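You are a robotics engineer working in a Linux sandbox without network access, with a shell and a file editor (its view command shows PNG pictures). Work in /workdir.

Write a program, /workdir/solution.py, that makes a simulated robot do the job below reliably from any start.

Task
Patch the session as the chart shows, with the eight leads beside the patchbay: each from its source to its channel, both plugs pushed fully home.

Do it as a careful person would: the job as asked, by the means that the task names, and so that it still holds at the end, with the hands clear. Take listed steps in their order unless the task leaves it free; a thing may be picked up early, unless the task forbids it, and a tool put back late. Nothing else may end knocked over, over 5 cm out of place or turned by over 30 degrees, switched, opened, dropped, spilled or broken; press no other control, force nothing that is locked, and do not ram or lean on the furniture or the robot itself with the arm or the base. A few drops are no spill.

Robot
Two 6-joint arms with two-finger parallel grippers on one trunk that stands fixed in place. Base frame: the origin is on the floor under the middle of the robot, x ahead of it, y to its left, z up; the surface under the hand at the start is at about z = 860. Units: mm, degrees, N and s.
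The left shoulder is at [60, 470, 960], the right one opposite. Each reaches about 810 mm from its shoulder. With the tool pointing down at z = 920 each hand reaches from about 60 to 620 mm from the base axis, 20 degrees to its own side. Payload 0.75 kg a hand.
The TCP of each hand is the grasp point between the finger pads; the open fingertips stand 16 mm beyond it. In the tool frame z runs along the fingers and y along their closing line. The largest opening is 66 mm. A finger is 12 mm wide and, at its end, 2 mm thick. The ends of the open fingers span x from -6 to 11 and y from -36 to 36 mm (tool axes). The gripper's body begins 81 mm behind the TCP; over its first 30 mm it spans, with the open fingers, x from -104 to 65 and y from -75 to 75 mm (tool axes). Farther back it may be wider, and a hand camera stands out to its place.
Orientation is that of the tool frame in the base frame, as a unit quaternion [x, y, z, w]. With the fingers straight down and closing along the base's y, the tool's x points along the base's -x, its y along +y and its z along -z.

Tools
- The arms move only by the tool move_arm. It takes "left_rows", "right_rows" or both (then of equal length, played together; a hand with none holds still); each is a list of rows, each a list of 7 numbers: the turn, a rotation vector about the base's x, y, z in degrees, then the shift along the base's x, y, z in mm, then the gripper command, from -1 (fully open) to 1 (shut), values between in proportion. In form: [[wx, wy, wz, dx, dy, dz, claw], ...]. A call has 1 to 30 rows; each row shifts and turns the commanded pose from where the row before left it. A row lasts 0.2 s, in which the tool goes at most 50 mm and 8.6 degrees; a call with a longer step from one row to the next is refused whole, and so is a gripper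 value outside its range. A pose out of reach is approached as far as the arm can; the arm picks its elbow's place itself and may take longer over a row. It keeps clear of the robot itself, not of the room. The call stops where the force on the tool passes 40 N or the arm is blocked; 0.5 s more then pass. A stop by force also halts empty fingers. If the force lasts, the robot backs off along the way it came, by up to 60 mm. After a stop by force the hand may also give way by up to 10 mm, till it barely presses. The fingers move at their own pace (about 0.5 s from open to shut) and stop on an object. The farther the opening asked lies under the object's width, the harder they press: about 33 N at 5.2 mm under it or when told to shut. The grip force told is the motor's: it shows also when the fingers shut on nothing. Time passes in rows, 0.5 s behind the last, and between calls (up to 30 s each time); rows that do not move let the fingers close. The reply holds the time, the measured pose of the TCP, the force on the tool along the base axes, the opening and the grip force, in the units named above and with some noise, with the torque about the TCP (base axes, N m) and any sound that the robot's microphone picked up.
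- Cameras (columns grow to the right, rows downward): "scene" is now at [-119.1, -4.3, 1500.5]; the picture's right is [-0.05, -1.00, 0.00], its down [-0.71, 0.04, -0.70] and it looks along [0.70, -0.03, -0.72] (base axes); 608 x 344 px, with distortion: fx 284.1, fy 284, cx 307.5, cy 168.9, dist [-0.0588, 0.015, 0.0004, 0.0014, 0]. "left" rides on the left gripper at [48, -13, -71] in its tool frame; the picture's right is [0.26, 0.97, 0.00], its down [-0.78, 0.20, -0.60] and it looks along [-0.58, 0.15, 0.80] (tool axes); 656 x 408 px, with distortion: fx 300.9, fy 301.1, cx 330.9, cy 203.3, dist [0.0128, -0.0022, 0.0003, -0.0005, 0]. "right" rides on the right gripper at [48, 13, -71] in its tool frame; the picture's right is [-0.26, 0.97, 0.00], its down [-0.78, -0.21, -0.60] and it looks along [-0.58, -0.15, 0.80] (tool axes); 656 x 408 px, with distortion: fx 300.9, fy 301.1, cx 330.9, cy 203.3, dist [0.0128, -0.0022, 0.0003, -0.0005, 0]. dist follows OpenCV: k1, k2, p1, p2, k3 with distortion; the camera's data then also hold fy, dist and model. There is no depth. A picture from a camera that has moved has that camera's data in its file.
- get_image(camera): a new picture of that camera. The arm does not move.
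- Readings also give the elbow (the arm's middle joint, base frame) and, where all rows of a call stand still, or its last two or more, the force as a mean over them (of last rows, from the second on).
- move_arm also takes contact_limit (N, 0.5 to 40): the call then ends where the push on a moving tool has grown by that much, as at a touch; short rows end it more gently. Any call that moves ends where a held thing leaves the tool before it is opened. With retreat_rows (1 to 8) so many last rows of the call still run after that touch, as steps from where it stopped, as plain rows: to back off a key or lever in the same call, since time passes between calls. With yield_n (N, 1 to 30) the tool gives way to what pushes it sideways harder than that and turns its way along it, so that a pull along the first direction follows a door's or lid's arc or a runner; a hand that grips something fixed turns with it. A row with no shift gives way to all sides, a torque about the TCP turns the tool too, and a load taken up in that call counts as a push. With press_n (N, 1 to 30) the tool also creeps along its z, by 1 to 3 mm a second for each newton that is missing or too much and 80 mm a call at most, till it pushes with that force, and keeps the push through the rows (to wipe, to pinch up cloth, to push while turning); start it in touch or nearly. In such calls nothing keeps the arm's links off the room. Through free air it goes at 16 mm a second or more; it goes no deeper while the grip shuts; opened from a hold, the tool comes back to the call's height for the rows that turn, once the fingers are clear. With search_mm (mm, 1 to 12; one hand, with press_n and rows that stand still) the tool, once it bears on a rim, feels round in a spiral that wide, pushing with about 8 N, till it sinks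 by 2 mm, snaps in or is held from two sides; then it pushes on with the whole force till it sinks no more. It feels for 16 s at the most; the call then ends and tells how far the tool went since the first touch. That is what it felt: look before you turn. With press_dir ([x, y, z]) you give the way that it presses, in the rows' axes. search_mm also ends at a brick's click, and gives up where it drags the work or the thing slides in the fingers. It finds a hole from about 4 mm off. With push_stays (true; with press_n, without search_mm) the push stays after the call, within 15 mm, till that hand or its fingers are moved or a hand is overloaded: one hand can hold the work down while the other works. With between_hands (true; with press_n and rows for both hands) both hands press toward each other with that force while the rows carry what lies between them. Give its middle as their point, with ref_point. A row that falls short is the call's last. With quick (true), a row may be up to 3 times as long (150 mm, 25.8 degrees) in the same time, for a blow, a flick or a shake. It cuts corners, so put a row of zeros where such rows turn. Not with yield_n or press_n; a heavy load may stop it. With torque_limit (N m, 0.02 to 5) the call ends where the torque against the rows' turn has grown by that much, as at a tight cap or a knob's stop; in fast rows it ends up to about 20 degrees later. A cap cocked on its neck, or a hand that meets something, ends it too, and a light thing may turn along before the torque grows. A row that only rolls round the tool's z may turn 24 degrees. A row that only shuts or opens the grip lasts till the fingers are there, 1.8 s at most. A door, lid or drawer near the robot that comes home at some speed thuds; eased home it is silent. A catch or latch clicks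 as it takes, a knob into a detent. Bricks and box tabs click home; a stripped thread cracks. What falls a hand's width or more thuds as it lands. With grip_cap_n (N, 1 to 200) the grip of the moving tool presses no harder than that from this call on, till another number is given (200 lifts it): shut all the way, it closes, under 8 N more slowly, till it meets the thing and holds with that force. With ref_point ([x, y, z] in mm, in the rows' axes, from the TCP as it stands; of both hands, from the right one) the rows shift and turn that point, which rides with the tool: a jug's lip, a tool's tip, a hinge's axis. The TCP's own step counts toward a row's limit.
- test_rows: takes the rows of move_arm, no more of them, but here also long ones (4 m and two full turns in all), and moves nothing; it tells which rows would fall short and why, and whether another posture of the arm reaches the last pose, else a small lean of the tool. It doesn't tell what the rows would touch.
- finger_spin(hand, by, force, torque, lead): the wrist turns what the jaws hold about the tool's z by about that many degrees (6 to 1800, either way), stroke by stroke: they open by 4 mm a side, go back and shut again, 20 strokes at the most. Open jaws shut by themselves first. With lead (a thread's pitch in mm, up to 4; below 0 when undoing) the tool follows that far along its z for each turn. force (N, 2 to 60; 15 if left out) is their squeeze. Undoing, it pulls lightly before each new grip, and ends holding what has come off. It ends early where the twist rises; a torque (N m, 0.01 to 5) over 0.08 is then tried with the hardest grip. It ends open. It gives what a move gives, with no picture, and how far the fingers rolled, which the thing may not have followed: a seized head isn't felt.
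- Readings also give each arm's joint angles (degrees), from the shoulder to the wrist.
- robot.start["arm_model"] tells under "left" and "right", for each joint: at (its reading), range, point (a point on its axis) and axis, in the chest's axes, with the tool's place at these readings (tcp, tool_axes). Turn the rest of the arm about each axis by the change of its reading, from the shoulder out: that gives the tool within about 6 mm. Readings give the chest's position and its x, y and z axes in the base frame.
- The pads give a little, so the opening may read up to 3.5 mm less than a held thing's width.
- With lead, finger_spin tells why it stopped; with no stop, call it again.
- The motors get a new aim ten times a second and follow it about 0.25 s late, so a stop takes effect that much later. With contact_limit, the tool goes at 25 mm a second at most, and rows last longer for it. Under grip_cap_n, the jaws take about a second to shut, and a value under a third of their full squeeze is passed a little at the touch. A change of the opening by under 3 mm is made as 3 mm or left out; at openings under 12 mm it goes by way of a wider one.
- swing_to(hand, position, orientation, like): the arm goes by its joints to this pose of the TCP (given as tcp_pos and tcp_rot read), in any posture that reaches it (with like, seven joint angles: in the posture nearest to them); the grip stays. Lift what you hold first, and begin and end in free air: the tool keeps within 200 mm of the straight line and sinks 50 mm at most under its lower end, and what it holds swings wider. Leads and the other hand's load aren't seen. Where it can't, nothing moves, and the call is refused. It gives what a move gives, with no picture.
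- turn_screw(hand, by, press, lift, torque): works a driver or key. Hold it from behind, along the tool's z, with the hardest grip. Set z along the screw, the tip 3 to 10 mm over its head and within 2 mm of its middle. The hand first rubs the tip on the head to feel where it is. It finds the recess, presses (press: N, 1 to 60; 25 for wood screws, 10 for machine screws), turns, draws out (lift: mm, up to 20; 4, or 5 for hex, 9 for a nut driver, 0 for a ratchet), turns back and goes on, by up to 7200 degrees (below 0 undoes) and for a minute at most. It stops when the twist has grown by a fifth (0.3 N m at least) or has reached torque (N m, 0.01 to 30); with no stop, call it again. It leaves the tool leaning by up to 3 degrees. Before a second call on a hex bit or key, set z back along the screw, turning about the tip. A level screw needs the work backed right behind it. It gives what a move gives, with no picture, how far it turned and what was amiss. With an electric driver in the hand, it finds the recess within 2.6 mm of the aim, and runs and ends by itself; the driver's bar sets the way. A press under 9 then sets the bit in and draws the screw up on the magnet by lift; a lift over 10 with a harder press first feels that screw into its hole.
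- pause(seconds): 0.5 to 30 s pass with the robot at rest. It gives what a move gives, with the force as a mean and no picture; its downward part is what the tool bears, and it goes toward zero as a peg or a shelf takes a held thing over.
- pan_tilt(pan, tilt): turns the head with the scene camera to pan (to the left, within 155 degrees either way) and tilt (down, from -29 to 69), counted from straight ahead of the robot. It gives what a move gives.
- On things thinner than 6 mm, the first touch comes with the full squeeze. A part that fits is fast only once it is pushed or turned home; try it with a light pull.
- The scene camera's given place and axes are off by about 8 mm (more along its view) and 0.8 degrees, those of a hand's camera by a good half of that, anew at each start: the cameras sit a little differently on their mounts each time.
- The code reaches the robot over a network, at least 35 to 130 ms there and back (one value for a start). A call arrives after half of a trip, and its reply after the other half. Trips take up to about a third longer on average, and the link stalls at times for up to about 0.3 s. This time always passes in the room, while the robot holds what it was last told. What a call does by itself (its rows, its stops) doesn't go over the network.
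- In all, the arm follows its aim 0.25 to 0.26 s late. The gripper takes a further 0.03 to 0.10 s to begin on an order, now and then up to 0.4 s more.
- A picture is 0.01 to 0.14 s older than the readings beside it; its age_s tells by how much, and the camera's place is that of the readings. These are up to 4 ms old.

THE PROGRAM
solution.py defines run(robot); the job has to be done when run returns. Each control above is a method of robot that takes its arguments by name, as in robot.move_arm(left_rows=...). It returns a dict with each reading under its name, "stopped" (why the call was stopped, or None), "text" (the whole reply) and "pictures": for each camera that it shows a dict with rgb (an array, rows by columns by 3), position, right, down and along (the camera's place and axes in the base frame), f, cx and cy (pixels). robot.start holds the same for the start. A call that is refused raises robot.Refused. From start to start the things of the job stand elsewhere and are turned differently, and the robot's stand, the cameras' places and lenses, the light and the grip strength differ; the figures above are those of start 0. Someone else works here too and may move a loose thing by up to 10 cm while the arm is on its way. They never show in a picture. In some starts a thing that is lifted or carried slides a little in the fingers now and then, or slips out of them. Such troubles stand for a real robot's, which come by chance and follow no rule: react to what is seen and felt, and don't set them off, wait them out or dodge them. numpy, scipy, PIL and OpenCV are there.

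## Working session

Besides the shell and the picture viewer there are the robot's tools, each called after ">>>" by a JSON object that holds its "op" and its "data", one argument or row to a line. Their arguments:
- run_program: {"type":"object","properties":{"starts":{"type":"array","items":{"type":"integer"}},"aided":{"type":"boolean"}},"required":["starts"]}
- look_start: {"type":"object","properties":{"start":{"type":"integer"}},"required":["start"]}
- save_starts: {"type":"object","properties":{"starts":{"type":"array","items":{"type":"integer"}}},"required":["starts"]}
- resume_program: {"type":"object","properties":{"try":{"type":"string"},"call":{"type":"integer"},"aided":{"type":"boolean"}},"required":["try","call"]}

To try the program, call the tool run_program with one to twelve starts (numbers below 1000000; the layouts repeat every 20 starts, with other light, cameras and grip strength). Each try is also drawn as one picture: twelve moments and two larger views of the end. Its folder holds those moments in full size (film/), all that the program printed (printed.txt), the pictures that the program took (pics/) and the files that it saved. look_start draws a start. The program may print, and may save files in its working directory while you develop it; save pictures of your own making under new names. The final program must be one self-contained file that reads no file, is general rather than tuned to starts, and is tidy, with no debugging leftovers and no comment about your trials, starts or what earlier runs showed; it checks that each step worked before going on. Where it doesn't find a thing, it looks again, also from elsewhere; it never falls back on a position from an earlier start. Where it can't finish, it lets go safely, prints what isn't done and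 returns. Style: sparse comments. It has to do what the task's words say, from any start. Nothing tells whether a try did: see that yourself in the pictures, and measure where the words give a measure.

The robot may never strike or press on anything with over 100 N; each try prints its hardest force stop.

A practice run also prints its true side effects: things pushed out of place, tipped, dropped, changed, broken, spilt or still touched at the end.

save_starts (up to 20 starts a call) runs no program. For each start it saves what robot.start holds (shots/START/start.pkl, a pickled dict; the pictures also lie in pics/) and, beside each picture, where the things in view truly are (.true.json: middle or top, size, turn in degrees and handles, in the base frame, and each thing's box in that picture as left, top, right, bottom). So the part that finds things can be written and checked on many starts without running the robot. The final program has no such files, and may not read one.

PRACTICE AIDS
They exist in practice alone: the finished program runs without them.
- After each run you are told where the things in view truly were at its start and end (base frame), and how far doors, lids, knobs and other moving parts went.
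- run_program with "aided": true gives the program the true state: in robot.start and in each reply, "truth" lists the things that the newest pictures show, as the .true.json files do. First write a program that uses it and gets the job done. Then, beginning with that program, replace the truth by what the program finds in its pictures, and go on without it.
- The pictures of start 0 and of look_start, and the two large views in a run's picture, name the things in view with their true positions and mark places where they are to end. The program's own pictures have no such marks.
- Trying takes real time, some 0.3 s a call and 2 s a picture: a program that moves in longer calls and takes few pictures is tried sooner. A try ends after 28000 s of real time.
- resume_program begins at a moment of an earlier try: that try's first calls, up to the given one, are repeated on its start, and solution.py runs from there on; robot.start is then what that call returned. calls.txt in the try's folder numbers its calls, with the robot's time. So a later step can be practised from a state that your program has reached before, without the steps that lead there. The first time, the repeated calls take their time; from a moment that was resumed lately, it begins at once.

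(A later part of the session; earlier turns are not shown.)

```bash
cd /workdir && cat src/p3_see.py d_tail.py
```

```text
def mount_shift(views, gap):
    """How far the camera truly sits from its given place, from views of the open fingers in the tool's frame."""
    view, pixels = views[0], []
    image = np.log(np.max([v.rgb.max(2) for v in views], 0).astype(np.float32) + 20)
    corners = np.array([[11.0, -gap / 2, 16.0], [11.0, gap / 2, 16.0]])
    cells = np.stack(np.meshgrid(np.arange(-18, 19), np.arange(-18, 19)), -1)
    for corner, side in zip(corners, (-1, 1)):
        at, *rays = view.project(corner + np.array([[0, 0, 0], [-11, 0, 0], [19, side * 16, -61]]))
        wedge = np.ones(cells.shape[:2], np.float32)
        for edge, other in (rays, rays[::-1]):
            normal = unit([at[1] - edge[1], edge[0] - at[0]])
            wedge *= np.clip(0.5 + cells @ normal * np.sign(normal @ (other - at)) / 2, 0, 1)
        u, v = np.round(at).astype(int)
        place, match = peak(cv2.matchTemplate(image[v - 78:v + 79, u - 78:u + 79], -wedge, cv2.TM_CCOEFF_NORMED))
        if match < 0.75:
            return None
        pixels.append(np.array([u, v]) + place[::-1] - 60)
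    fit = least_squares(lambda shift: (view.project(corners - shift) - pixels).ravel(), np.zeros(3))
    return fit.x if np.linalg.norm(fit.fun) < 6 and np.linalg.norm(fit.x) < 25 else None


def white_of(view):
    """The colour cast of a camera, from the brightest of the nearly grey pixels."""
    grey = np.abs(view.chroma).max(2) < 0.35
    light = view.logs.mean(2)
    return np.median(view.chroma[grey & (light >= np.percentile(light[grey], 90))], 0)


# Log ratios red/green and blue/green of each lead's colour, less those of white.
TINTS = {"red": (1.0, -0.12), "orange": (0.59, -0.88), "yellow": (0.16, -1.15), "green": (-0.62, -0.47),
         "blue": (-0.35, 0.58), "purple": (0.41, 0.7), "pink": (0.52, 0.16), "white": (0.0, 0.0)}
# A plug, measured from the middle of its coloured body toward its tip.
TIP, COLLAR, BODY, BOOT = 50.0, 20.3, 14.0, -24.0
SHAFT_RADIUS, RADIUS, BOOT_RADII = 3.0, 7.0, (4.3, 2.8)
Plug = namedtuple("Plug", "middle axis quality", defaults=[1.0])


def tip_of(plug):
    return plug.middle + plug.axis * TIP


def likeness(view, colour):
    """How much each pixel looks like this lead, from 0 to 1."""
    tint = np.float32(TINTS[colour])
    if colour == "white":
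        return np.exp(-(view.chroma ** 2).sum(2) / 0.06) * np.clip((view.logs.mean(2) - 4.0) / 0.7, 0, 1)
    strength = np.clip(view.chroma @ tint / (tint @ tint), 0.85, 1.2 if colour == "pink" else 1.8)
    miss = ((view.chroma - strength[..., None] * tint) ** 2).sum(2)
    return np.exp(-miss / (0.075 * strength ** 2)) * np.clip((view.logs.max(2) - 3.0) / 0.5, 0, 1)


def edge_field(view, blur):
    """Per pixel, a vector of twice the angle of the gradient; its length is 1 on the crest of a clear edge."""
    image = cv2.GaussianBlur(np.dstack([view.logs.mean(2), view.chroma]), (0, 0), blur)
    dx, dy = (cv2.Scharr(image, -1, *order, scale=(blur + 0.8) / 13) for order in ((1, 0), (0, 1)))
    field = np.dstack([(dx * dx - dy * dy).sum(2), (2 * dx * dy).sum(2)])
    crest = cv2.dilate(np.linalg.norm(field, axis=2), np.ones((2 * round(blur) + 3,) * 2))
    return field / (crest + 0.15 ** 2)[..., None]


def plug_outline(from_behind, held):
    """Spots on a plug's edges (along it, across the sight, toward the eye), the way they run, and their weights."""
    def sides(weight, count, first, last):
        return [((along, k * radius, 0), (last[0] - first[0], k * (last[1] - first[1]), 0), weight / count / 2)
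                for along, radius in np.linspace(first, last, count) for k in (-1, 1)]

    def arc(weight, along, radius, angles, near=1):
        return [((along, k * radius * np.sin(a), near * radius * np.cos(a)), (0, k * np.cos(a), -near * np.sin(a)),
                 weight / len(angles) / 2) for a in angles for k in (-1, 1)]

    near = 1 if from_behind else -1
    edges = sides(2.0, 7, (COLLAR + 7, SHAFT_RADIUS), (TIP - 3, SHAFT_RADIUS))
    edges += sides(0.6, 2, (BODY + 2, RADIUS), (COLLAR - 1.5, RADIUS))
    edges += sides(0.8 if held else 2.5, 6, (3 - BODY, RADIUS), (BODY - 2, RADIUS))
    edges += sides(0.8, 3, (BOOT + 1, BOOT_RADII[1] + 0.15), (BOOT + 6, BOOT_RADII[1] + 0.9))
    edges += arc(0.8, TIP + 0.2, 0.8, (0.3,), near) + arc(0.8, COLLAR, RADIUS, (0.65, 0.95), near)
    edges += arc(1.5, BODY, RADIUS, (0.15, 0.5, 0.85)) + arc(0.8, -BODY, RADIUS, (0.75, 1.05), -near)
    edges += arc(1.0, -BODY, BOOT_RADII[0] if from_behind else RADIUS, (0.1, 0.35))
    edges += arc(0.5, BOOT, BOOT_RADII[1], (0.3,))
    spots, ways, weights = (np.float32(part) for part in zip(*edges))
    return np.vstack([spots, spots + 0.5 * unit(ways)]).astype(np.float32), weights / weights.sum()


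class PlugMatcher:
    """Scores poses of a plug of one colour against a view. A pose is the middle followed by the axis."""

    def __init__(self, view, colour, held=False):
        self.view, self.colour, self.held = view, colour, held
        self.like, self.light = likeness(view, colour), view.logs.max(2)
        self.fields = {blur: edge_field(view, blur) for blur in (2.0, 0.7)}
        self.outlines = np.array([plug_outline(behind, held)[0] for behind in (False, True)])
        self.weights = plug_outline(True, held)[1]

    def pixels(self, poses, spots):
        sight, axis = poses[:, :3] - self.view.place, unit(poses[:, 3:])
        side, camera = unit(np.cross(axis, sight)), self.view.axes @ self.view.lens.T
        frames = np.stack([axis, side, np.cross(axis, side)], 1) @ camera
        rays = np.float32(spots) @ np.float32(frames) + np.float32(sight @ camera)[:, None]
        return rays[..., :2] / np.maximum(rays[..., 2:], 1)

    def mean(self, image, poses, alongs, acrosses, radius):
        spots = [(s, a, np.sqrt(max(radius ** 2 - a * a, 0))) for s in alongs for a in acrosses]
        return cv2.remap(image, self.pixels(poses, spots), None, cv2.INTER_LINEAR).mean(1)

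    def areas(self, poses):
        """How well the coloured body and the black boot fit, up to 1."""
        length = np.linspace(-11, 11, 5)
        body = self.mean(self.like, poses, length, (-4.5, 0, 4.5), RADIUS)
        around = self.mean(self.like, poses, length, (-9.5, 9.5), 0) + 0.4 * self.mean(self.like, poses, (-20,), (0,), 3.3)
        if self.colour != "white":
            around += 0.4 * self.mean(self.like, poses, (17.5, 30), (-2, 2), 5)
        darker = (self.mean(self.light, poses, (-8, 8, 17), (-3, 3), RADIUS)
                  - self.mean(self.light, poses, (-19, -22), (0,), 3.3))
        return body * (0.6 + 0.4 * np.clip(darker / 0.7, -1, 1)) - 0.5 * around

    def edges(self, poses, blur=0.7):
        """How well the edges fit, up to 1."""
        behind = np.sum((poses[:, :3] - self.view.place) * poses[:, 3:], 1) > 0
        spots, ahead = np.split(self.pixels(poses, self.outlines[behind.astype(int)]), 2, 1)
        u, v = np.moveaxis(ahead - spots, 2, 0)
        field = cv2.remap(self.fields[blur], np.ascontiguousarray(spots), None, cv2.INTER_LINEAR)
        return (field[..., 0] * (v * v - u * u) - field[..., 1] * 2 * u * v) / (u * u + v * v + 1e-6) @ self.weights

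    def fit(self, poses, cost):
        """The best plug found by differential evolution from these poses on; `cost` rates a pose's unlikeliness."""
        random = np.random.default_rng(0)
        scores = self.areas(poses) - cost(poses)
        poses = poses[np.argsort(-scores)[:200]]
        for blur, rounds in ((2.0, 14), (0.7, 22)):
            def rate(poses):
                return self.edges(poses, blur) + 0.5 * self.areas(poses) - cost(poses)

            scores = rate(poses)
            for _ in range(rounds):
                best = poses[np.argsort(-scores)[random.integers(0, 25, len(poses))]]
                first, second = poses[random.integers(0, len(poses), (2, len(poses)))]
                step = random.uniform(0.1, 0.7, (len(poses), 1))
                trials = poses + random.uniform(0, 1.2, step.shape) * (best - poses) + step * (first - second)
                trials += random.normal(0, blur, poses.shape) * [0.08, 0.08, 0.08, 0.003, 0.003, 0.003]
                trials[:, 3:] = unit(trials[:, 3:])
                rated = rate(trials)
                poses, scores = np.where((rated > scores)[:, None], trials, poses), np.maximum(rated, scores)
        best = poses[[np.argmax(scores)]]
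        shaft = 0 if self.colour == "white" else self.mean(self.like, best, (28, 34, 40, 46), (-1, 1), SHAFT_RADIUS)
        quality = self.edges(best) * np.clip(self.areas(best) / 0.4, 0, 1) * np.clip(1.2 - shaft, 0, 1)
        return Plug(best[0, :3], best[0, 3:], float(quality[0]))


def floor_at(points):
    return np.where(np.all(np.abs(np.asarray(points)[..., :2]) <= BAY_HALF, -1), 0.0, -BAY_HEIGHT)


def height_over_floor(poses):
    """How far the lowest point of each plug is above the desk or the panel."""
    level = np.sqrt(np.clip(1 - poses[:, 5] ** 2, 0, 1))
    points = [(poses[:, :3] + along * poses[:, 3:], radius) for along, radius in
              ((TIP - 1, SHAFT_RADIUS), (COLLAR, RADIUS), (-BODY, RADIUS))]
    return np.min([point[:, 2] - radius * level - floor_at(point) for point, radius in points], 0)


def settled(plug, ray):
    """The plug slid along the line of sight onto the desk or the panel, if it is that close to lying there."""
    axis = unit(plug.axis * [1, 1, 0]) if abs(plug.axis[2]) < 0.08 else plug.axis
    height = height_over_floor(np.r_[plug.middle, axis][None])[0]
    if not -10 < height < 3 or ray[2] > -0.4:
        return plug
    return Plug(plug.middle - ray * height / ray[2], axis, plug.quality)


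def loose_plugs(view, colour, around, within):
    """The plugs of a colour that a view shows within some distance of a point, best first."""
    def cost(poses):
        height = height_over_floor(poses)
        return 0.02 * np.clip(-2 - height, 0, 50) + 0.006 * np.clip(np.abs(height), 0, 12) + 0.3 * np.clip(poses[:, 5] - 0.05, 0, 0.4)

    matcher, random, plugs = PlugMatcher(view, colour), np.random.default_rng(0), []
    solid = cv2.GaussianBlur(cv2.erode(matcher.like, np.ones((7, 7))), (0, 0), 4)
    spots = np.argwhere((solid == cv2.dilate(solid, np.ones((15, 15)))) & (solid > 0.1))
    for row, column in sorted(spots, key=lambda spot: -solid[tuple(spot)])[:30]:
        ray = view.ray((column, row))
        points = view.place + np.arange(55, 500, 2.0)[:, None] * ray
        above = np.logical_and.accumulate(points[:, 2] > floor_at(points) + 1)
        points = points[above & (points[:, 2] < 90) & (np.linalg.norm((points - around)[:, :2], axis=1) < within)]
        if not len(points) or any(np.linalg.norm(np.cross(plug.middle - view.place, ray)) < 13 for plug in plugs):
            continue
        middles = points[-1 - (len(points) * random.random(3000) ** 3).astype(int)] + random.normal(0, 3, (3000, 3))
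        axes = unit(random.normal(0, 1, (3000, 3)) * [1, 1, 0.5])
        poses = np.c_[middles, axes]
        if np.max(matcher.areas(poses) - cost(poses)) > 0.3:
            plug = matcher.fit(poses, cost)
            if plug.quality > 0.3 and all(np.linalg.norm(plug.middle - other.middle) > 10 for other in plugs):
                plugs.append(settled(plug, ray))
    return sorted(plugs, key=lambda plug: -plug.quality)


def standing_plug(view, colour, socket):
    """The plug that stands in a jack, at any depth."""
    def cost(poses):
        foot = poses[:, :3] + poses[:, 3:] * poses[:, 2:3] - socket
        return (0.02 * (np.sum(foot[:, :2] ** 2, 1) / 1.0 ** 2 + np.sum(poses[:, 3:5] ** 2, 1) / 0.05 ** 2)
                + 0.1 * np.clip(COLLAR - 2 - poses[:, 2], 0, None))

    random = np.random.default_rng(0)
    axes = unit(random.normal(0, 0.04, (1500, 3)) - UP)
    middles = socket - axes * random.uniform(COLLAR - 2, TIP, (1500, 1)) + random.normal(0, 1, (1500, 3))
    return PlugMatcher(view, colour).fit(np.c_[middles, axes], cost)


def hand_angle(plug):
    return float(np.degrees(np.arctan2(plug.axis[0], plug.axis[2])))


def held_plug(view, colour, expected, slide, swing):
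    """The plug between the fingers, from a view in the tool's frame. It is expected within `slide` mm and `swing` degrees."""
    def cost(poses):
        moved = np.linalg.norm(poses[:, :3] - expected.middle, axis=1) / slide
        turned = np.degrees(np.linalg.norm(poses[:, 3:] - expected.axis, axis=1)) / swing
        return 0.02 * ((poses[:, 1] / 0.7) ** 2 + (poses[:, 4] / 0.03) ** 2) + 0.04 * np.log1p(moved ** 2 + turned ** 2)

    random = np.random.default_rng(0)
    angles = np.radians(hand_angle(expected) + random.normal(0, 2 * swing + 5, 4000))
    middles = expected.middle * [1, 0, 1] + random.normal(0, 1, (4000, 3)) * [slide + 3, 0.4, slide + 3]
    return PlugMatcher(view, colour, held=True).fit(np.c_[middles, np.sin(angles), 0 * angles, np.cos(angles)], cost)
import os, pickle, time, traceback
np.set_printoptions(precision=1, suppress=True, linewidth=220)
class Dev:
    troubles=0; most=99; until=1e9; log=None; calls=[]; n=0; robot=None; recs=[]; last=None; truth=None; job=None; clock=0; t0=time.time()
def dlog(*a):
    if Dev.log is None: Dev.log=open('log.txt','w'); os.makedirs('im',exist_ok=True)
    print(f'[{Dev.n} {Dev.clock:.0f}]',*[round(float(x),2) if isinstance(x,float) else x for x in a],file=Dev.log,flush=True)
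class Spy:
    def __init__(s,robot): s._r=robot; s.start=robot.start; s.Refused=robot.Refused
    def __getattr__(s,k):
        f=getattr(s._r,k)
        def call(**kw):
            r=f(**kw); Dev.n+=1; Dev.clock=r.get('clock',Dev.clock)
            if Dev.clock>Dev.until: raise RuntimeError('out of time')
            Dev.calls.append((Dev.n,k,kw,{a:b for a,b in r.items() if a not in('pictures','text')}))
            if k=='get_image':
                c=kw['camera']; p=r['pictures'][c]; Dev.last=f'im/{Dev.n:04d}_{c[0]}.png'
                cv2.imwrite(Dev.last,p['rgb'][...,::-1]); T=r.get('truth'); Dev.truth=T['things'] if isinstance(T,dict) else T
            elif k=='move_arm':
                h='left' if 'left_rows' in kw else 'right'
                dlog('mv',h[0],len(kw[h+'_rows']),{a:b for a,b in kw.items() if 'rows' not in a and a!='press_dir'} or '',np.array(r[h+'_tcp_pos']),'F',np.array(r[h+'_contact_force']),'gap',r[h+'_finger_gap'],r[h+'_grip_force'],r['stopped'] or '',r.get('heard') or '',r.get(f'the {h} tool went since the first touch') or '')
            return r
        return call
def rec(kind,view,**kw):
    Dev.recs.append(dict(kind=kind,file=Dev.last,pic={k:v for k,v in view.picture.items() if k!='rgb'},place=view.place,axes=view.axes,white=Dev.job.hands[1 if Dev.last[-5]=='l' else -1].white,truth=Dev.truth,**kw))
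def note(kind,*a):
    if kind=='log':
        dlog(*a)
        if a[0]=='TROUBLE':
            Dev.troubles+=1
            if Dev.troubles>=Dev.most: raise RuntimeError('enough troubles')
    elif kind=='path':
        h,path=a
        if Dev.job:
            c=[Dev.job.clearance(*h.pose(q),h.gap) for q in path]
            if min(c)<3: dlog('   tight',np.array(c).round())
    elif kind=='look':
        h,prior,view,reach,fit=a
        if fit: dlog('   look',h.name[0],h.pose()[0],'marks',fit[2:],'reach',reach,'moved',view.place-prior.place)
        rec('look',view,pose=h.pose(),hand=h.name,prior=(prior.place,prior.axes),seated=dict(Dev.job.seated))
    elif kind=='plugs':
        view,c,P=a
        if P: dlog('   plugs',c,[(p.middle.round(),round(heading(p.axis)),round(np.degrees(np.arcsin(p.axis[2]))),round(float(p.quality),2)) for p in P])
    elif kind=='held':
        h,view,c,p=a; place,axes=h.pose()
        dlog('   held',p.middle,'angle',hand_angle(p),'side',float(np.degrees(p.axis[1])),'q',float(p.quality),'tip',place+axes@(p.middle+p.axis*TIP),[((h.frame()[1].T@(t['centre']-h.frame()[0])).round().astype(int).tolist(),t['tilt']) for t in Dev.truth or [] if t['name']==c+' patch plug'])
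        rec('held',view,colour=c,pose=(place,axes),plug=tuple(p),hand=h.name)
    elif kind=='standing':
        view,c,key,p=a; o,F,_=Dev.job.hands[1 if Dev.last[-5]=='l' else -1].frame(); T=[t for t in Dev.truth or [] if t['name']==c+' patch plug']
        t=min(T,key=lambda t:np.linalg.norm(t['centre']-(o+F@jack(*key)))) if T else None
        dlog('   standing',c,key,p.middle-jack(*key)-UP*COLLAR,np.degrees(p.axis[:2]),'q',float(p.quality),t and (t['centre'],t['tilt']))
        rec('standing',view,colour=c,key=key,plug=tuple(p))
    elif kind=='tip':
        h,c,key=a; p,A=h.pose(); H=h.held or gripped(GRIP_ANGLE,BEYOND); o,F,_=h.frame(); T=[t for t in Dev.truth or [] if t['name']==c+' patch plug']
        t=min(T,key=lambda t:np.linalg.norm(t['centre']-(o+F@p))) if T else None
        dlog('T',key,'tip',p+A@tip_of(H)-jack(*key),'lean',np.degrees((A@H.axis)[:2]),t and (t['centre'],t['tilt']))
    elif kind=='point':
        job=Dev.job; state=dict(job.__dict__,robot=None,hands={k:dict(h.__dict__,robot=None,chain=None,mount=(h.mount.place,h.mount.axes)) for k,h in job.hands.items()})
        def plain(x):
            if isinstance(x,Plug): return ('Plug',)+tuple(x)
            if isinstance(x,dict): return {k:plain(v) for k,v in x.items()}
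            if isinstance(x,list): return [plain(v) for v in x]
            return x
        pickle.dump((Dev.n,plain(state)),open(f'ck_{Dev.n:04d}.pkl','wb')); dlog('== point',*a); pickle.dump(Dev.recs,open('recs.pkl','wb'))
def dev_job(robot,resume=None):
    spy=Spy(robot)
    if resume:
        folder=resume.rsplit('/',1)[0]
        spy.start=pickle.load(open(f'/workdir/runs/{folder}/start.pkl','rb'))
    pickle.dump(dict(spy.start),open('start.pkl','wb'))
    job=Dev.job=Job(spy)
    if resume:
        def full(x):
            if isinstance(x,tuple) and x and isinstance(x[0],str) and x[0]=='Plug': return Plug(*x[1:])
            if isinstance(x,dict): return {k:full(v) for k,v in x.items()}
            if isinstance(x,list): return [full(v) for v in x]
            return x
        Dev.n,state=pickle.load(open(f'/workdir/runs/{resume}.pkl','rb')); state=full(state)
        for k,h in job.hands.items(): h.__dict__.update({a:b for a,b in state['hands'][k].items() if a not in('robot','chain','mount')})
        job.__dict__.update({a:b for a,b in state.items() if a not in('robot','hands')})
    return job
def dev_run(robot,f,resume=None):
    try: f(dev_job(robot,resume))
    except Exception: dlog(traceback.format_exc()); print(traceback.format_exc()[-600:])
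    finally: pickle.dump(Dev.recs,open('recs.pkl','wb')); pickle.dump(Dev.calls,open('calls.pkl','wb')); dlog('real',time.time()-Dev.t0)
```

```bash
cd /workdir && cat dev.py sub.py sm.sh lg.sh mg.py mock.py t23.py; ls runs
```

```text
import glob, json, pickle, time, sys
exec(''.join(open(f).read() for f in sorted(glob.glob('/workdir/src/p*.py'))))
def note(*a): pass
np.set_printoptions(precision=2, suppress=True, linewidth=200)
def load(png):
    j=json.load(open(png[:-4]+'.json')); j['rgb']=cv2.imread(png)[...,::-1].copy(); return j
def start(s): return pickle.load(open(f'/workdir/shots/{s}/start.pkl','rb'))
def logpics(run):
    out=[]
    for e in pickle.load(open(f'/workdir/runs/{run}/log.pkl','rb')):
        if 'img' in e:
            e['pic']['rgb']=cv2.imread(f'/workdir/runs/{run}/'+e['img'])[...,::-1].copy(); out.append(e)
    return out
def tile(ims,cols,path='v/a.png'):
    H=max(i.shape[0] for i in ims); W=max(i.shape[1] for i in ims)
    ims=[np.pad(i,((0,H-i.shape[0]),(0,W-i.shape[1]),(0,0))) for i in ims]
    while len(ims)%cols: ims.append(ims[0]*0)
    cv2.imwrite(path,np.vstack([np.hstack(ims[i:i+cols]) for i in range(0,len(ims),cols)])[...,::-1])
def dot(im,u,c=(0,255,0),r=2): cv2.circle(im,(int(round(u[0]*16)),int(round(u[1]*16))),int(r*16),c,1,cv2.LINE_AA,4)
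def draw_plug(im,v,m,a,k=1,c=(0,255,0),off=(0,0)):
    spots=plug_outline((m-v.place)@a>0,False)[0]; M=PlugMatcher.__new__(PlugMatcher); M.view=v
    for u in M.pixels(np.r_[m,a][None],spots[:len(spots)//2])[0]: dot(im,(u-off+.5)*k-.5,c,0.6)
def crop_plug(v,p,text='',size=(130,170),k=2,gamma=.7):
    u=np.round(v.project(p.middle+p.axis*12)); off=u-np.array(size)//2
    im=cv2.warpAffine(v.rgb,np.array([[k,0,(-off[0]+.5)*k-.5],[0,k,(-off[1]+.5)*k-.5]]),(int(size[0]*k),int(size[1]*k)),flags=cv2.INTER_CUBIC)
    im=(255*(im/255.)**gamma).astype(np.uint8); draw_plug(im,v,p.middle,p.axis,k,off=off); cv2.putText(im,text,(2,13),0,.45,(255,255,255),1); return im
def recs(run):
    R=pickle.load(open(f'/workdir/runs/{run}/recs.pkl','rb'))
    for r in R:
        def view(r=r):
            return View(dict(r['pic'],rgb=cv2.imread(f'/workdir/runs/{run}/'+r['file'])[...,::-1].copy()),r.get('white',(.09,-.1))).at(r['place'],r['axes'])
        r['view']=view
    return R
def sub(p,*pairs):
    s=open(p).read()
    for a,b in pairs:
        assert s.count(a)==1,(p,a,s.count(a)); s=s.replace(a,b)
    open(p,'w').write(s)
def method(p,name,new,indent='    '):
    import re
    s=open(p).read(); m=re.search(r'^'+indent+r'def '+name+r'\(.*?(?=^\n*(?:'+indent+r'def |def |class |[A-Z#])|\Z)',s,re.S|re.M); assert m,name
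    open(p,'w').write(s[:m.start()]+new.strip('\n')+'\n'+s[m.end():])
#!/bin/bash
# sm.sh run : troubles, snags and finished leads
awk '/TROUBLE|SNAG|order|unsure|real/ {print} /== point/ { if ($5!=c) {print $1,$2,"LEAD",$5; c=$5} last=$0 } END {print last}' runs/$1/log.txt | tr -d "'" | sed 's/  */ /g; s/TROUBLE/!/' | cut -c1-${W:-230} | paste -sd' ' | fold -w 4000
#!/bin/bash
# lg.sh run [from call] [to call] : compact log
awk -v a=${2:-0} -v b=${3:-99999} '{n=substr($1,2)+0; if (n>=a && n<=b) print}' runs/$1/log.txt | grep -v "${X:-look\|refit}" | sed 's/array(//g; s/  */ /g; s/(right hand)//; s/(left hand)//; s/(the readings.*//; s/grip_cap_n/cap/; s/channel/C/g; s/source/S/g' | tr -d "'" | cut -c1-${W:-170}
import sys, cv2, numpy as np
# usage: mg.py out cols scale files...
out,cols,sc=sys.argv[1],int(sys.argv[2]),float(sys.argv[3])
ims=[]
for f in sys.argv[4:]:
    im=cv2.imread(f)
    c=np.zeros((408,656,3),np.uint8); 
    if im.shape[0]>408 or im.shape[1]>656:
        k=min(408/im.shape[0],656/im.shape[1]); im=cv2.resize(im,None,fx=k,fy=k,interpolation=cv2.INTER_AREA)
    c[:im.shape[0],:im.shape[1]]=im[:408,:656]
    c=cv2.resize(c,None,fx=sc,fy=sc,interpolation=cv2.INTER_CUBIC if sc>1 else cv2.INTER_AREA)
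    cv2.putText(c,f.split('/')[-1][:-4],(5,c.shape[0]-8),0,0.55,(0,255,255),2)
    ims.append(c)
while len(ims)%cols: ims.append(np.zeros_like(ims[0]))
cv2.imwrite(out,np.vstack([np.hstack(ims[i:i+cols]) for i in range(0,len(ims),cols)]))
import sys, pickle, glob, time, traceback
exec(''.join(open(f).read() for f in sorted(glob.glob('/workdir/src/p*.py'))))
np.set_printoptions(precision=1, suppress=True, linewidth=220)
bays=pickle.load(open('/workdir/bays.pkl','rb'))
VERB=False
class W: pass
def note(kind,*a):
    if kind=='log' and (VERB or a[0]=='TROUBLE') and a[0]!='   refit': print('   ',round(W.clock),*[round(x,2) if isinstance(x,float) else x for x in a])
    if kind=='log' and a[0]=='pivot': W.dips.append((a[3],round(a[2])))
    if kind=='log' and a[0]=='grasp': W.ang=round(a[4][0])
    if kind=='path':
        h,path=a; c=[W.job.clearance(*h.pose(q),min(h.gap,30)) for q in path]
        if min(c)<-3: print('    tight',round(W.clock),traceback.extract_stack()[-3].name,np.array(c).round(),h.pose(path[int(np.argmin(c))])[0])
class Mock:
    class Refused(Exception): pass
    def __init__(s,k,rng,slip):
        s.start=pickle.load(open(f'/workdir/shots/{k}/start.pkl','rb')); s.rng=rng; s.slip=slip
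        s.o,s.yaw=bays[k][:2]; s.F=about_z(s.yaw); s.st=dict(s.start); s.hold={'left':None,'right':None}
        s.plugs={}
        for side,cols in ((1,('red','orange','yellow','purple')),(-1,('blue','white','green','pink'))):
            for i,c in enumerate(cols):
                x=rng.uniform(-60,55); ax=about_z(rng.uniform(-18,18))@-EX
                s.plugs[c]=[[np.array([x,side*(208+75*i+36*j),-43.]),ax,None] for j in (0,1)]
    def reply(s,**kw): return {**s.st,'stopped':None,'heard':'',**kw}
    def get_image(s,camera): return s.reply(pictures=s.start['pictures'])
    def move_arm(s,grip_cap_n=None,contact_limit=None,**kw):
        (k,rows),=kw.items(); n=k[:-5]; h=W.job.hands[1 if n=='left' else -1]; heard=''; stopped=None
        assert 1<=len(rows)<=30
        W.clock+=.5+.2*len(rows); W.calls+=1
        for r in rows: assert np.linalg.norm(r[:3])<=8.6 and np.linalg.norm(r[3:6])<=50 and abs(r[6])<=1
        if np.any(np.array(rows)[:,:6]): q=s.path[-1]
        else: q=h.joints
        p,A,_=h.chain.forward(q); s.st[n+'_tcp_pos']=p; s.st[n+'_tcp_rot']=Rotation.from_matrix(A).as_quat(); s.st[n+'_joint angles']=np.degrees(np.insert(q,2,0))
        p,A=h.pose(q); gap=(1-rows[-1][6])*33
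        if gap<5 and not s.hold[n]:
            for c in s.plugs:
                for pl in s.plugs[c]:
                    if np.linalg.norm(A.T@(pl[0]-p)-PAD)<12 or pl[2] and np.linalg.norm(A.T@(pl[0]-p)-BEYOND)<8: s.hold[n]=[c,pl,A.T@(pl[0]-p)*[1,0,1],unit(A.T@pl[1]*[1,0,1])]
        H=s.hold[n]
        if H:
            c,pl=H[:2]
            if grip_cap_n==10:
                o=max(np.degrees(np.arcsin(np.clip(0,0,1))),0); H[3]=gripped(s.rng.normal(29,5)).axis
            was=pl[0][2]; pl[0],pl[1]=p+A@H[2],A@H[3]; tip=pl[0]+pl[1]*TIP
            pl[2]=next((key for key in JACKS if np.linalg.norm((tip-jack(*key))[:2])<3 and tip[2]<-3),None)
            if pl[2] and tip[2]<-26: heard='snap'; pl[0]=jack(*pl[2])+UP*COLLAR
            other=[x for x in s.plugs[c] if x is not pl][0]; d=(other[0]-pl[0])*[1,1,0]
            if not other[2] and np.linalg.norm(d)>215:
                other[0]=pl[0]+unit(d)*215; other[0][2]=7+floor_at(other[0]); other[1]=unit(d)
                if 160<abs(other[0][1])<183 and abs(other[0][0])<80: other[0][1:]=np.sign(other[0][1])*183,-43
            if other[2] and np.linalg.norm(other[0]-pl[0])>265: print('    taut',round(W.clock),c,other[2],pl[0])
            lost=not pl[2] and len(rows)>5 and s.rng.random()<s.slip
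            if gap>15 or lost:
                s.hold[n]=None
                if lost: stopped='slip'
                if not pl[2]: pl[0]=np.r_[pl[0][:2],7+floor_at(pl[0])]; pl[1]=about_z(s.rng.uniform(0,360))@EX
            else: gap=12
        s.st[n+'_finger_gap']=gap
        return s.reply(heard=heard,stopped=stopped)
_path=Hand.path
def path(h,*a): h.robot.path=_path(h,*a); return h.robot.path
Hand.path=path
class FV:
    def __init__(s,h): s.h=h; s.place=h.pose()[0]+h.pose()[1]@h.mount.place
    def within(s,*a): return s
    def at(s,*a): return s
def look(h,anew=False): h.marks=30; W.clock+=.5; return FV(h)
Hand.look=Hand.snap=look
def find_bay(*a,**k): return W.r.o,W.r.yaw,.8
def mount_shift(*a): return np.zeros(3)
def white_of(v): return 0
def loose_plugs(v,c,around,within): return [Plug(p[0].copy(),p[1].copy(),.55) for p in W.r.plugs[c] if not p[2] and np.linalg.norm((p[0]-around)[:2])<min(within,130)]
def held_plug(v,c,*a): H=W.r.hold[v.h.name]; return Plug(H[2],H[3],.5) if H else Plug(PAD,UP,.1)
def standing_plug(v,c,t):
    for p in W.r.plugs[c]:
        if p[2] and np.allclose(jack(*p[2]),t): return Plug(p[0].copy(),-UP,.5)
    return Plug(t,-UP,.05)
def one(k,seed=0,slip=0):
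    W.clock=0; W.calls=0; W.dips=[]; W.r=Mock(k,np.random.default_rng(seed+k),slip); job=W.job=Job(W.r); t=time.time()
    if hasattr(job,'work'): job.work()
    else:
        job.set_out(); job.plan()
        for c in job.order: job.patch(c)
    ok=all({p[2] for p in W.r.plugs[c]}==set(goals_of(c)) for c in CHART)
    print(k,'OK' if ok else 'FAIL',sum(map(job.done,CHART)),'clock',round(W.clock),'calls',W.calls,'cpu',round(time.time()-t),W.dips,flush=True)
if __name__=='__main__':
    VERB='v' in sys.argv; slip=.03 if 's' in sys.argv else 0
    for k in [int(a) for a in sys.argv[1:] if a.isdigit()]: one(k,0,slip)
exec(open('dev.py').read())
ims=[]
for run,ns in (('016_start13',(213,237,239,263)),('016_start10',(498,522,525,572)),('016_start5',(936,960,987,1014))):
    R=recs(run)
    for n in ns:
        r=[r for r in R if r['kind']=='standing' and int(r['file'][3:7])==n][0]
        v=r['view'](); u=np.round(v.project(jack(*r['key'])+UP*20)); size=(150,150);k=3; off=u-np.array(size)//2
        im=cv2.warpAffine(v.rgb,np.array([[k,0,(-off[0]+.5)*k-.5],[0,k,(-off[1]+.5)*k-.5]]),(size[0]*k,size[1]*k),flags=cv2.INTER_CUBIC)
        im=(255*(im/255.)**.7).astype(np.uint8); cv2.putText(im,f'{run[-2:]} {n}',(2,15),0,.6,(255,255,0),2); ims.append(im)
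tile(ims,4)
002_start1
003_start0
004_start0
004_start20
005_start0
006_start0
007_start1
007_start14
007_start16
007_start17
007_start18
007_start19
007_start3
007_start4
007_start6
007_start7
007_start8
007_start9
008_start0
009_start0
009_start1
009_start3
009_start8
010_start0
010_start1
010_start12
010_start17
011_start0
011_start1
011_start12
011_start3
012_start0
012_start1
012_start12
012_start3
013_start0
013_start1
013_start7
013_start8
014_start0
014_start1
014_start7
014_start8
015_start10
015_start11
015_start2
015_start5
016_start10
016_start13
016_start2
016_start5
```

```bash
cd /workdir && grep -n "def " src_014/p6_job.py | tr '\n' ' '; echo; awk '/def insert/,/def tow/' src_014/p6_job.py | head -150
```

```text
4:    def __init__(self, robot): 10:    def standing(self, colour): 13:    def forget(self, colour, plug): 16:    def clearance(self, place, axes, gap, but=None): 27:    def nearest_hand(self, spot): 30:    def use(self, hand): 37:    def rest(self, hand): 41:    def set_out(self): 61:    def survey(self, hand, spot, colours, bearing=180): 73:    def sight(self, view, colours, around, within): 86:    def find(self, colour): 104:    def grasp(self, hand, plug): 129:    def pick(self, hand, colour, plug, grasp): 151:    def take_up(self, hand, colour, plug, height): 162:    def inspect(self, hand, colour, slide, swing): 180:    def lay_down(self, hand, colour): 190:    def straighten(self, hand, colour, key, goal): 219:    def stance(self, hand, key, held, swings=range(-60, 61, 10)): 231:    def carry(self, hand, target, bearing): 241:    def insert(self, hand, colour, key): 247:        def at(z): 281:    def press(self, hand, colour, key, at): 297:    def let_go(self, hand, colour, key): 306:    def pull(self, hand, colour, key): 329:    def tow(self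, colour): 339:    def place(self, hand, colour): 354:    def shift(self, colour): 369:    def advance(self, colour): 388:    def recover(self): 399:    def patch(self, colour): 410:    def plan(self): 
    def insert(self, hand, colour, key):
        target, bearing = jack(*key), self.stance(hand, key, hand.held)
        if bearing is None:
            self.reach[key] = self.reach[key] - {hand.side}
            raise Trouble("a jack is out of reach")

        def at(z):
            return poised(hand.held, bearing, target + UP * z)

        self.carry(hand, target + UP * 24, bearing)
        self.inspect(hand, colour, 3, 6)
        if not 10 < hand_angle(hand.held) < 42:
            raise Trouble("the plug sits askew in the fingers")
        hand.go(at(9), pace=10)
        for _ in range(9):
            held = held_plug(hand.look().within(*hand.pose()), colour, hand.held, 2, 4)
            note("log", "   refit", tip_of(held) - tip_of(hand.held), held.quality, hand.marks)  #DEV
            if held.quality > 0.33 and np.linalg.norm(tip_of(held) - tip_of(hand.held)) > 1.8:
                hand.held = held
            off = hand.tip() - target
            note("tip", hand, colour, key)  #DEV
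            if off[2] < -4 and np.linalg.norm(off[:2]) < 4:
                break
            if off[2] > 6 or np.linalg.norm(off[:2]) > 1.6:
                hand.go(at(3.5), pace=10, touching=off[2] < 1)
            else:
                hand.go(at(-9), pace=7)
        else:
            raise Trouble("the plug doesn't enter")
        hand.heard = ""
        hand.go(at(-PARKED_DEPTH), pace=5, push=7, touching=True)
        hand.look()
        note("tip", hand, colour, key)  #DEV
        home = key in goals_of(colour) and self.press(hand, colour, key, at)
        hand.go(at(hand.tip()[2] - target[2]), touching=True)
        self.seated[key] = colour
        if home:
            self.home.add(key)
        self.let_go(hand, colour, key)

    def press(self, hand, colour, key, at):
        """Pushes the plug home, harder each time; tells whether it got there."""
        push = 18
        for force in (27, 31, 34, 36, 37):
            depth = min(NUT_TOP - hand.tip()[2] + 7, HOME_DEPTH + 2)
            try:
                hand.go(at(-depth + 4), at(-depth), pace=10, push=push, touching=True)
                push += np.clip(force - np.linalg.norm(hand.force), 0, 8)
            except Trouble:
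                push -= 3
            hand.look()
            note("tip", hand, colour, key)  #DEV
            if "snap" in hand.heard:
                return True
        return False

    def let_go(self, hand, colour, key):
        hand.grip(24)
        hand.held = None
        place, axes = hand.pose()
        hand.go((place - axes[:, 2] * 20, axes), hand.within_reach(place - axes[:, 2] * 50, axes), pace=30)
        view = hand.look()
        plug = standing_plug(view, colour, jack(*key))
        note("standing", view, colour, key, plug)  #DEV

    def pull(self, hand, colour, key):
        """Takes a plug out of the jack in which it stands."""
        held, target = gripped(GRIP_ANGLE + 2, PAD), jack(*key)
        bearing = self.stance(hand, key, held)
        if bearing is None:
            self.reach[key] = self.reach[key] - {hand.side}
            raise Trouble("a jack is out of reach")
        place, axes = poised(held, bearing, target - UP * PARKED_DEPTH)
        hover = hand.within_reach(place - axes[:, 2] * 45, axes)
        above = hand.within_reach(np.r_[hover[0][:2], 140], axes)
        hand.go(*hand.over_cords(*above), above, hover, gap=30, pace=48)
        view = hand.look()
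        plug = standing_plug(view, colour, target)
        note("standing", view, colour, key, plug)  #DEV
        if plug.quality < 0.2:
            del self.seated[key]
            raise Trouble("a plug has left its jack")
        place = plug.middle - axes @ PAD
        hand.go((place - axes[:, 2] * 22, axes), (place, axes), pace=14)
        del self.seated[key]
        self.home.discard(key)
        self.take_up(hand, colour, plug, 0)

    def tow(self, colour):
```

```bash
cd /workdir && for s in 2 5 10 13; do W=120 ./sm.sh 016_start$s; echo; done
```

```text
[21 34] order (blue, red, white, green, orange, pink, yellow, purple) {1: s1s2s3s4s5s6s7s8c1c2c3c4c5c6c7c8, -1: s4s5s6s7 [21 34] LEAD start [29 45] LEAD blue [60 89] ! the arm was stopped [121 162] ! the plug doesnt enter [178 243] SNAG 0 [181 248] SNAG 45 [191 262] ! a plug is not where it was [197 271] ! a plug is not where it was [203 279] ! a plug is not where it was [209 287] ! a plug is not where it was [215 295] ! a plug is not where it was [221 303] ! a plug is not where it was [227 312] ! a plug is not where it was [233 320] ! a plug is not where it was [245 339] ! the fingers missed the plug [248 342] LEAD red [255 357] ! the fingers missed the plug  self.patch_all(order)  note("log", "!", trouble) #DEV [255 357] real 1722.0 [248 342] == point red {c6: bl12}

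[21 36] order (red, orange, yellow, purple, blue, white, green, pink) {1: s1s2s3c1c2c3c4, -1: s1s2s3s4s5s6s7s8c1c2c3c4c5 [21 36] LEAD start [29 47] LEAD red [94 132] SNAG 0 [97 136] SNAG 45 [125 170] LEAD orange [173 234] SNAG 0 [264 334] ! the plug doesnt go home [295 365] LEAD yellow [408 491] ! a plug is not where it was [410 493] LEAD purple [465 570] SNAG 0 [468 575] SNAG 45 [468 575] SNAG -45 [470 581] SNAG 60 [470 581] SNAG -60 [473 583] ! the arm was stopped [568 685] LEAD blue [665 813] LEAD white [701 865] ! the plug cant be seen in the fingers [806 1009] LEAD green [887 1109] LEAD pink [960 1197] ! the plug doesnt go home [987 1220] ! the plug doesnt go home [1014 1243] ! the plug doesnt go home  self.patch_all(order) [1023 1250] real 9800.36 [1015 1243] == point pink {s1: re0, c3: re0, c7: or0, s5: or0, s3: ye0, c5: ye0, s7: pu0, c8: pu0, c1: bl0, s2: bl0, s6:

[21 34] order (blue, red, white, green, orange, pink, yellow, purple) {1: s1s2s3s4s5s6s7c1c2c3c4c5c6c7c8, -1: s4s5s6s7s8 [21 34] LEAD start [31 49] LEAD blue [146 187] ! the plug doesnt go home [187 226] LEAD red [280 340] ! the plug doesnt go home [307 365] ! the plug doesnt go home [340 401] LEAD white [423 503] LEAD green [522 616] ! the plug doesnt go home [549 638] ! the plug doesnt go home [597 684] SNAG 0 [600 689] SNAG 45 [604 696] ! the plug doesnt go home [632 728] ! the plug doesnt go home [659 758] LEAD orange [730 843] ! the plug doesnt go home [750 861] SNAG 0 [777 893] LEAD pink [867 1001] LEAD yellow [960 1110] ! the plug doesnt go home [981 1132] LEAD purple [1010 1160] SNAG 0 [1013 1166] SNAG 45 [1013 1166] SNAG -45 [1027 1190] ! the arm was stopped [1030 1193] SNAG 0 [1030 1193] SNAG 45 [1038 1205] ! a plug is not where it was [1040 1208] SNAG 0 [1040 1208] SNAG 45 [1043 1213] SNAG -45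 [1043 1213] SNAG 60  self.patch_all(order) [1070 1251] real 10248.99 [1064 1244] == point purple {c1: bl0, s2: bl0, s1: re0, c3: re0, s6: wh0, c4: wh0, s4: gr0, c2: gr0, s5: or0, c7: or0, s

[21 33] order (orange, yellow, red, purple, blue, white, green, pink) {1: s1s2s3s4c1c2c3c4c5, -1: s1s2s3s4s5s6s7s8c1c2c3 [21 33] LEAD start [29 46] LEAD orange [82 119] ! the arm was stopped [166 210] LEAD yellow [243 306] ! the plug doesnt go home [259 321] SNAG 0 [304 374] SNAG 0 [307 380] SNAG 45 [307 380] SNAG -45 [311 388] ! the plug doesnt go home [358 462] SNAG 0 [358 462] SNAG 45 [361 467] SNAG -45 [361 467] SNAG 60 [365 475] ! the plug doesnt go home [394 508] LEAD red [433 575] ! the plug cant be seen in the fingers [484 668] SNAG 0 [529 720] ! no plug of the lead can be gripped [530 720] LEAD purple [532 723] ! no plug of the lead can be gripped [533 723] ! no plug of the lead can be gripped [534 723] ! no plug of the lead can be gripped [535 723] ! no plug of the lead can be gripped [536 723] ! no plug of the lead can be gripped [537 723] ! no plug of the lead can be gripped  self.patch_all(order)  note("log", "!", trouble) #DEV [537 723] real 4506.1 [537 723] == point purple {c7: or0, s5: or0, s3: ye0, c5: ye0, s1: re0, c3: re0}
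```

```bash
cd /workdir && for s in 0 1 8 7; do echo "== $s"; W=120 ./sm.sh 014_start$s | cut -c1-600; done; grep -n "snap" runs/014_start*/log.txt | cut -c1-150 | head -30
```

```text
== 0
[21 36] order (blue, red, white, green, orange, pink, yellow, purple) {1: [s1, s2, s3, s4, s5, s6, s7, c1, c2, c3, c4, c [29 49] LEAD blue [89 126] ! the plug cant be seen in the fingers [168 202] ! a plug has left its jack [193 235] ! the plug has slipped out [225 270] ! the arm was stopped [244 292] ! a plug is not where it was  for colour in job.order[:3]: job.patch(colour)  note("log", "!", trouble) #DEV [244 292] real 1608.79 [227 272] == point blue {} set()
== 1
[21 35] order (blue, red, orange, yellow, purple, green, pink) {1: [s1, s2, s3, s4, s5, s6, c1, c2, c3, c4, c5, c6, c7], [29 48] LEAD blue [55 83] ! a plug is not where it was [61 97] ! a plug is not where it was [67 111] ! a plug is not where it was [73 124] ! a plug is not where it was [79 138] ! a plug is not where it was  for colour in job.order[:3]: job.patch(colour)  note("log", "!", trouble) #DEV [79 138] real 615.39 [73 124] == point blue {(channel, 6): blue} set()
== 8
[21 35] order (blue, green, red, orange, yellow, purple, white, pink) {1: [s1, s2, s3, s4, s5, s6, c1, c2, c3, c4, c5, c [29 48] LEAD blue [73 113] ! the plug has to be gripped anew [124 176] ! the plug cant be seen in the fingers [162 215] ! the plug doesnt enter [184 230] ! the plug doesnt enter [206 245] ! the plug doesnt enter  for colour in job.order[:3]: job.patch(colour)  note("log", "!", trouble) #DEV [206 245] real 1490.72 [185 231] == point blue {(channel, 6): blue} set()
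== 7
[21 34] order (red, orange, yellow, purple, blue, white, green, pink) {1: [s1, s2, s3, c1, c2, c3, c4], -1: [s1, s2, s3, [29 48] LEAD red [87 122] LEAD orange [161 224] ! the plug has to be gripped anew [182 261] ! the plug has to be gripped anew [271 356] LEAD yellow [323 431] ! the fingers missed the plug [354 476] ! the arm was stopped [357 480] ! the arm was stopped  for colour in job.order[:3]: job.patch(colour)  note("log", "!", trouble) #DEV [357 480] real 2983.34 [355 477] == point yellow {(source, 1): red, (channel, 3): red, (source, 5): orange, (channel, 7): orange} {(source, 5),
runs/014_start0/log.txt:254:[161 196] mv l 2  [309.6 178.2 946.2] F [ 3.6 -4.3 31.3] gap 11.9 33.0  snap 
runs/014_start7/log.txt:73:[46 70] mv l 2  [338.8  -5.6 944.7] F [  5.9 -11.2  26.2] gap 11.6 32.9  snap 
runs/014_start7/log.txt:126:[76 108] mv l 2  [278.6 -86.3 944. ] F [  4.2 -11.1  21.1] gap 11.8 32.7  snap 
runs/014_start7/log.txt:373:[234 320] mv r 2  [ 331.3 -163.1  942.5] F [ 3.5  5.5 29.8] gap 11.8 33.4  snap 
runs/014_start7/log.txt:412:[258 341] mv r 2  [ 270.9 -238.8  943.8] F [ 4.4  6.1 25.9] gap 11.8 32.9  snap 
runs/014_start7/log.txt:461:[288 380] mv l 2  [339.1 -87.8 941.6] F [  9.7 -17.6  24.8] gap 11.8 33.2  snap 
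```

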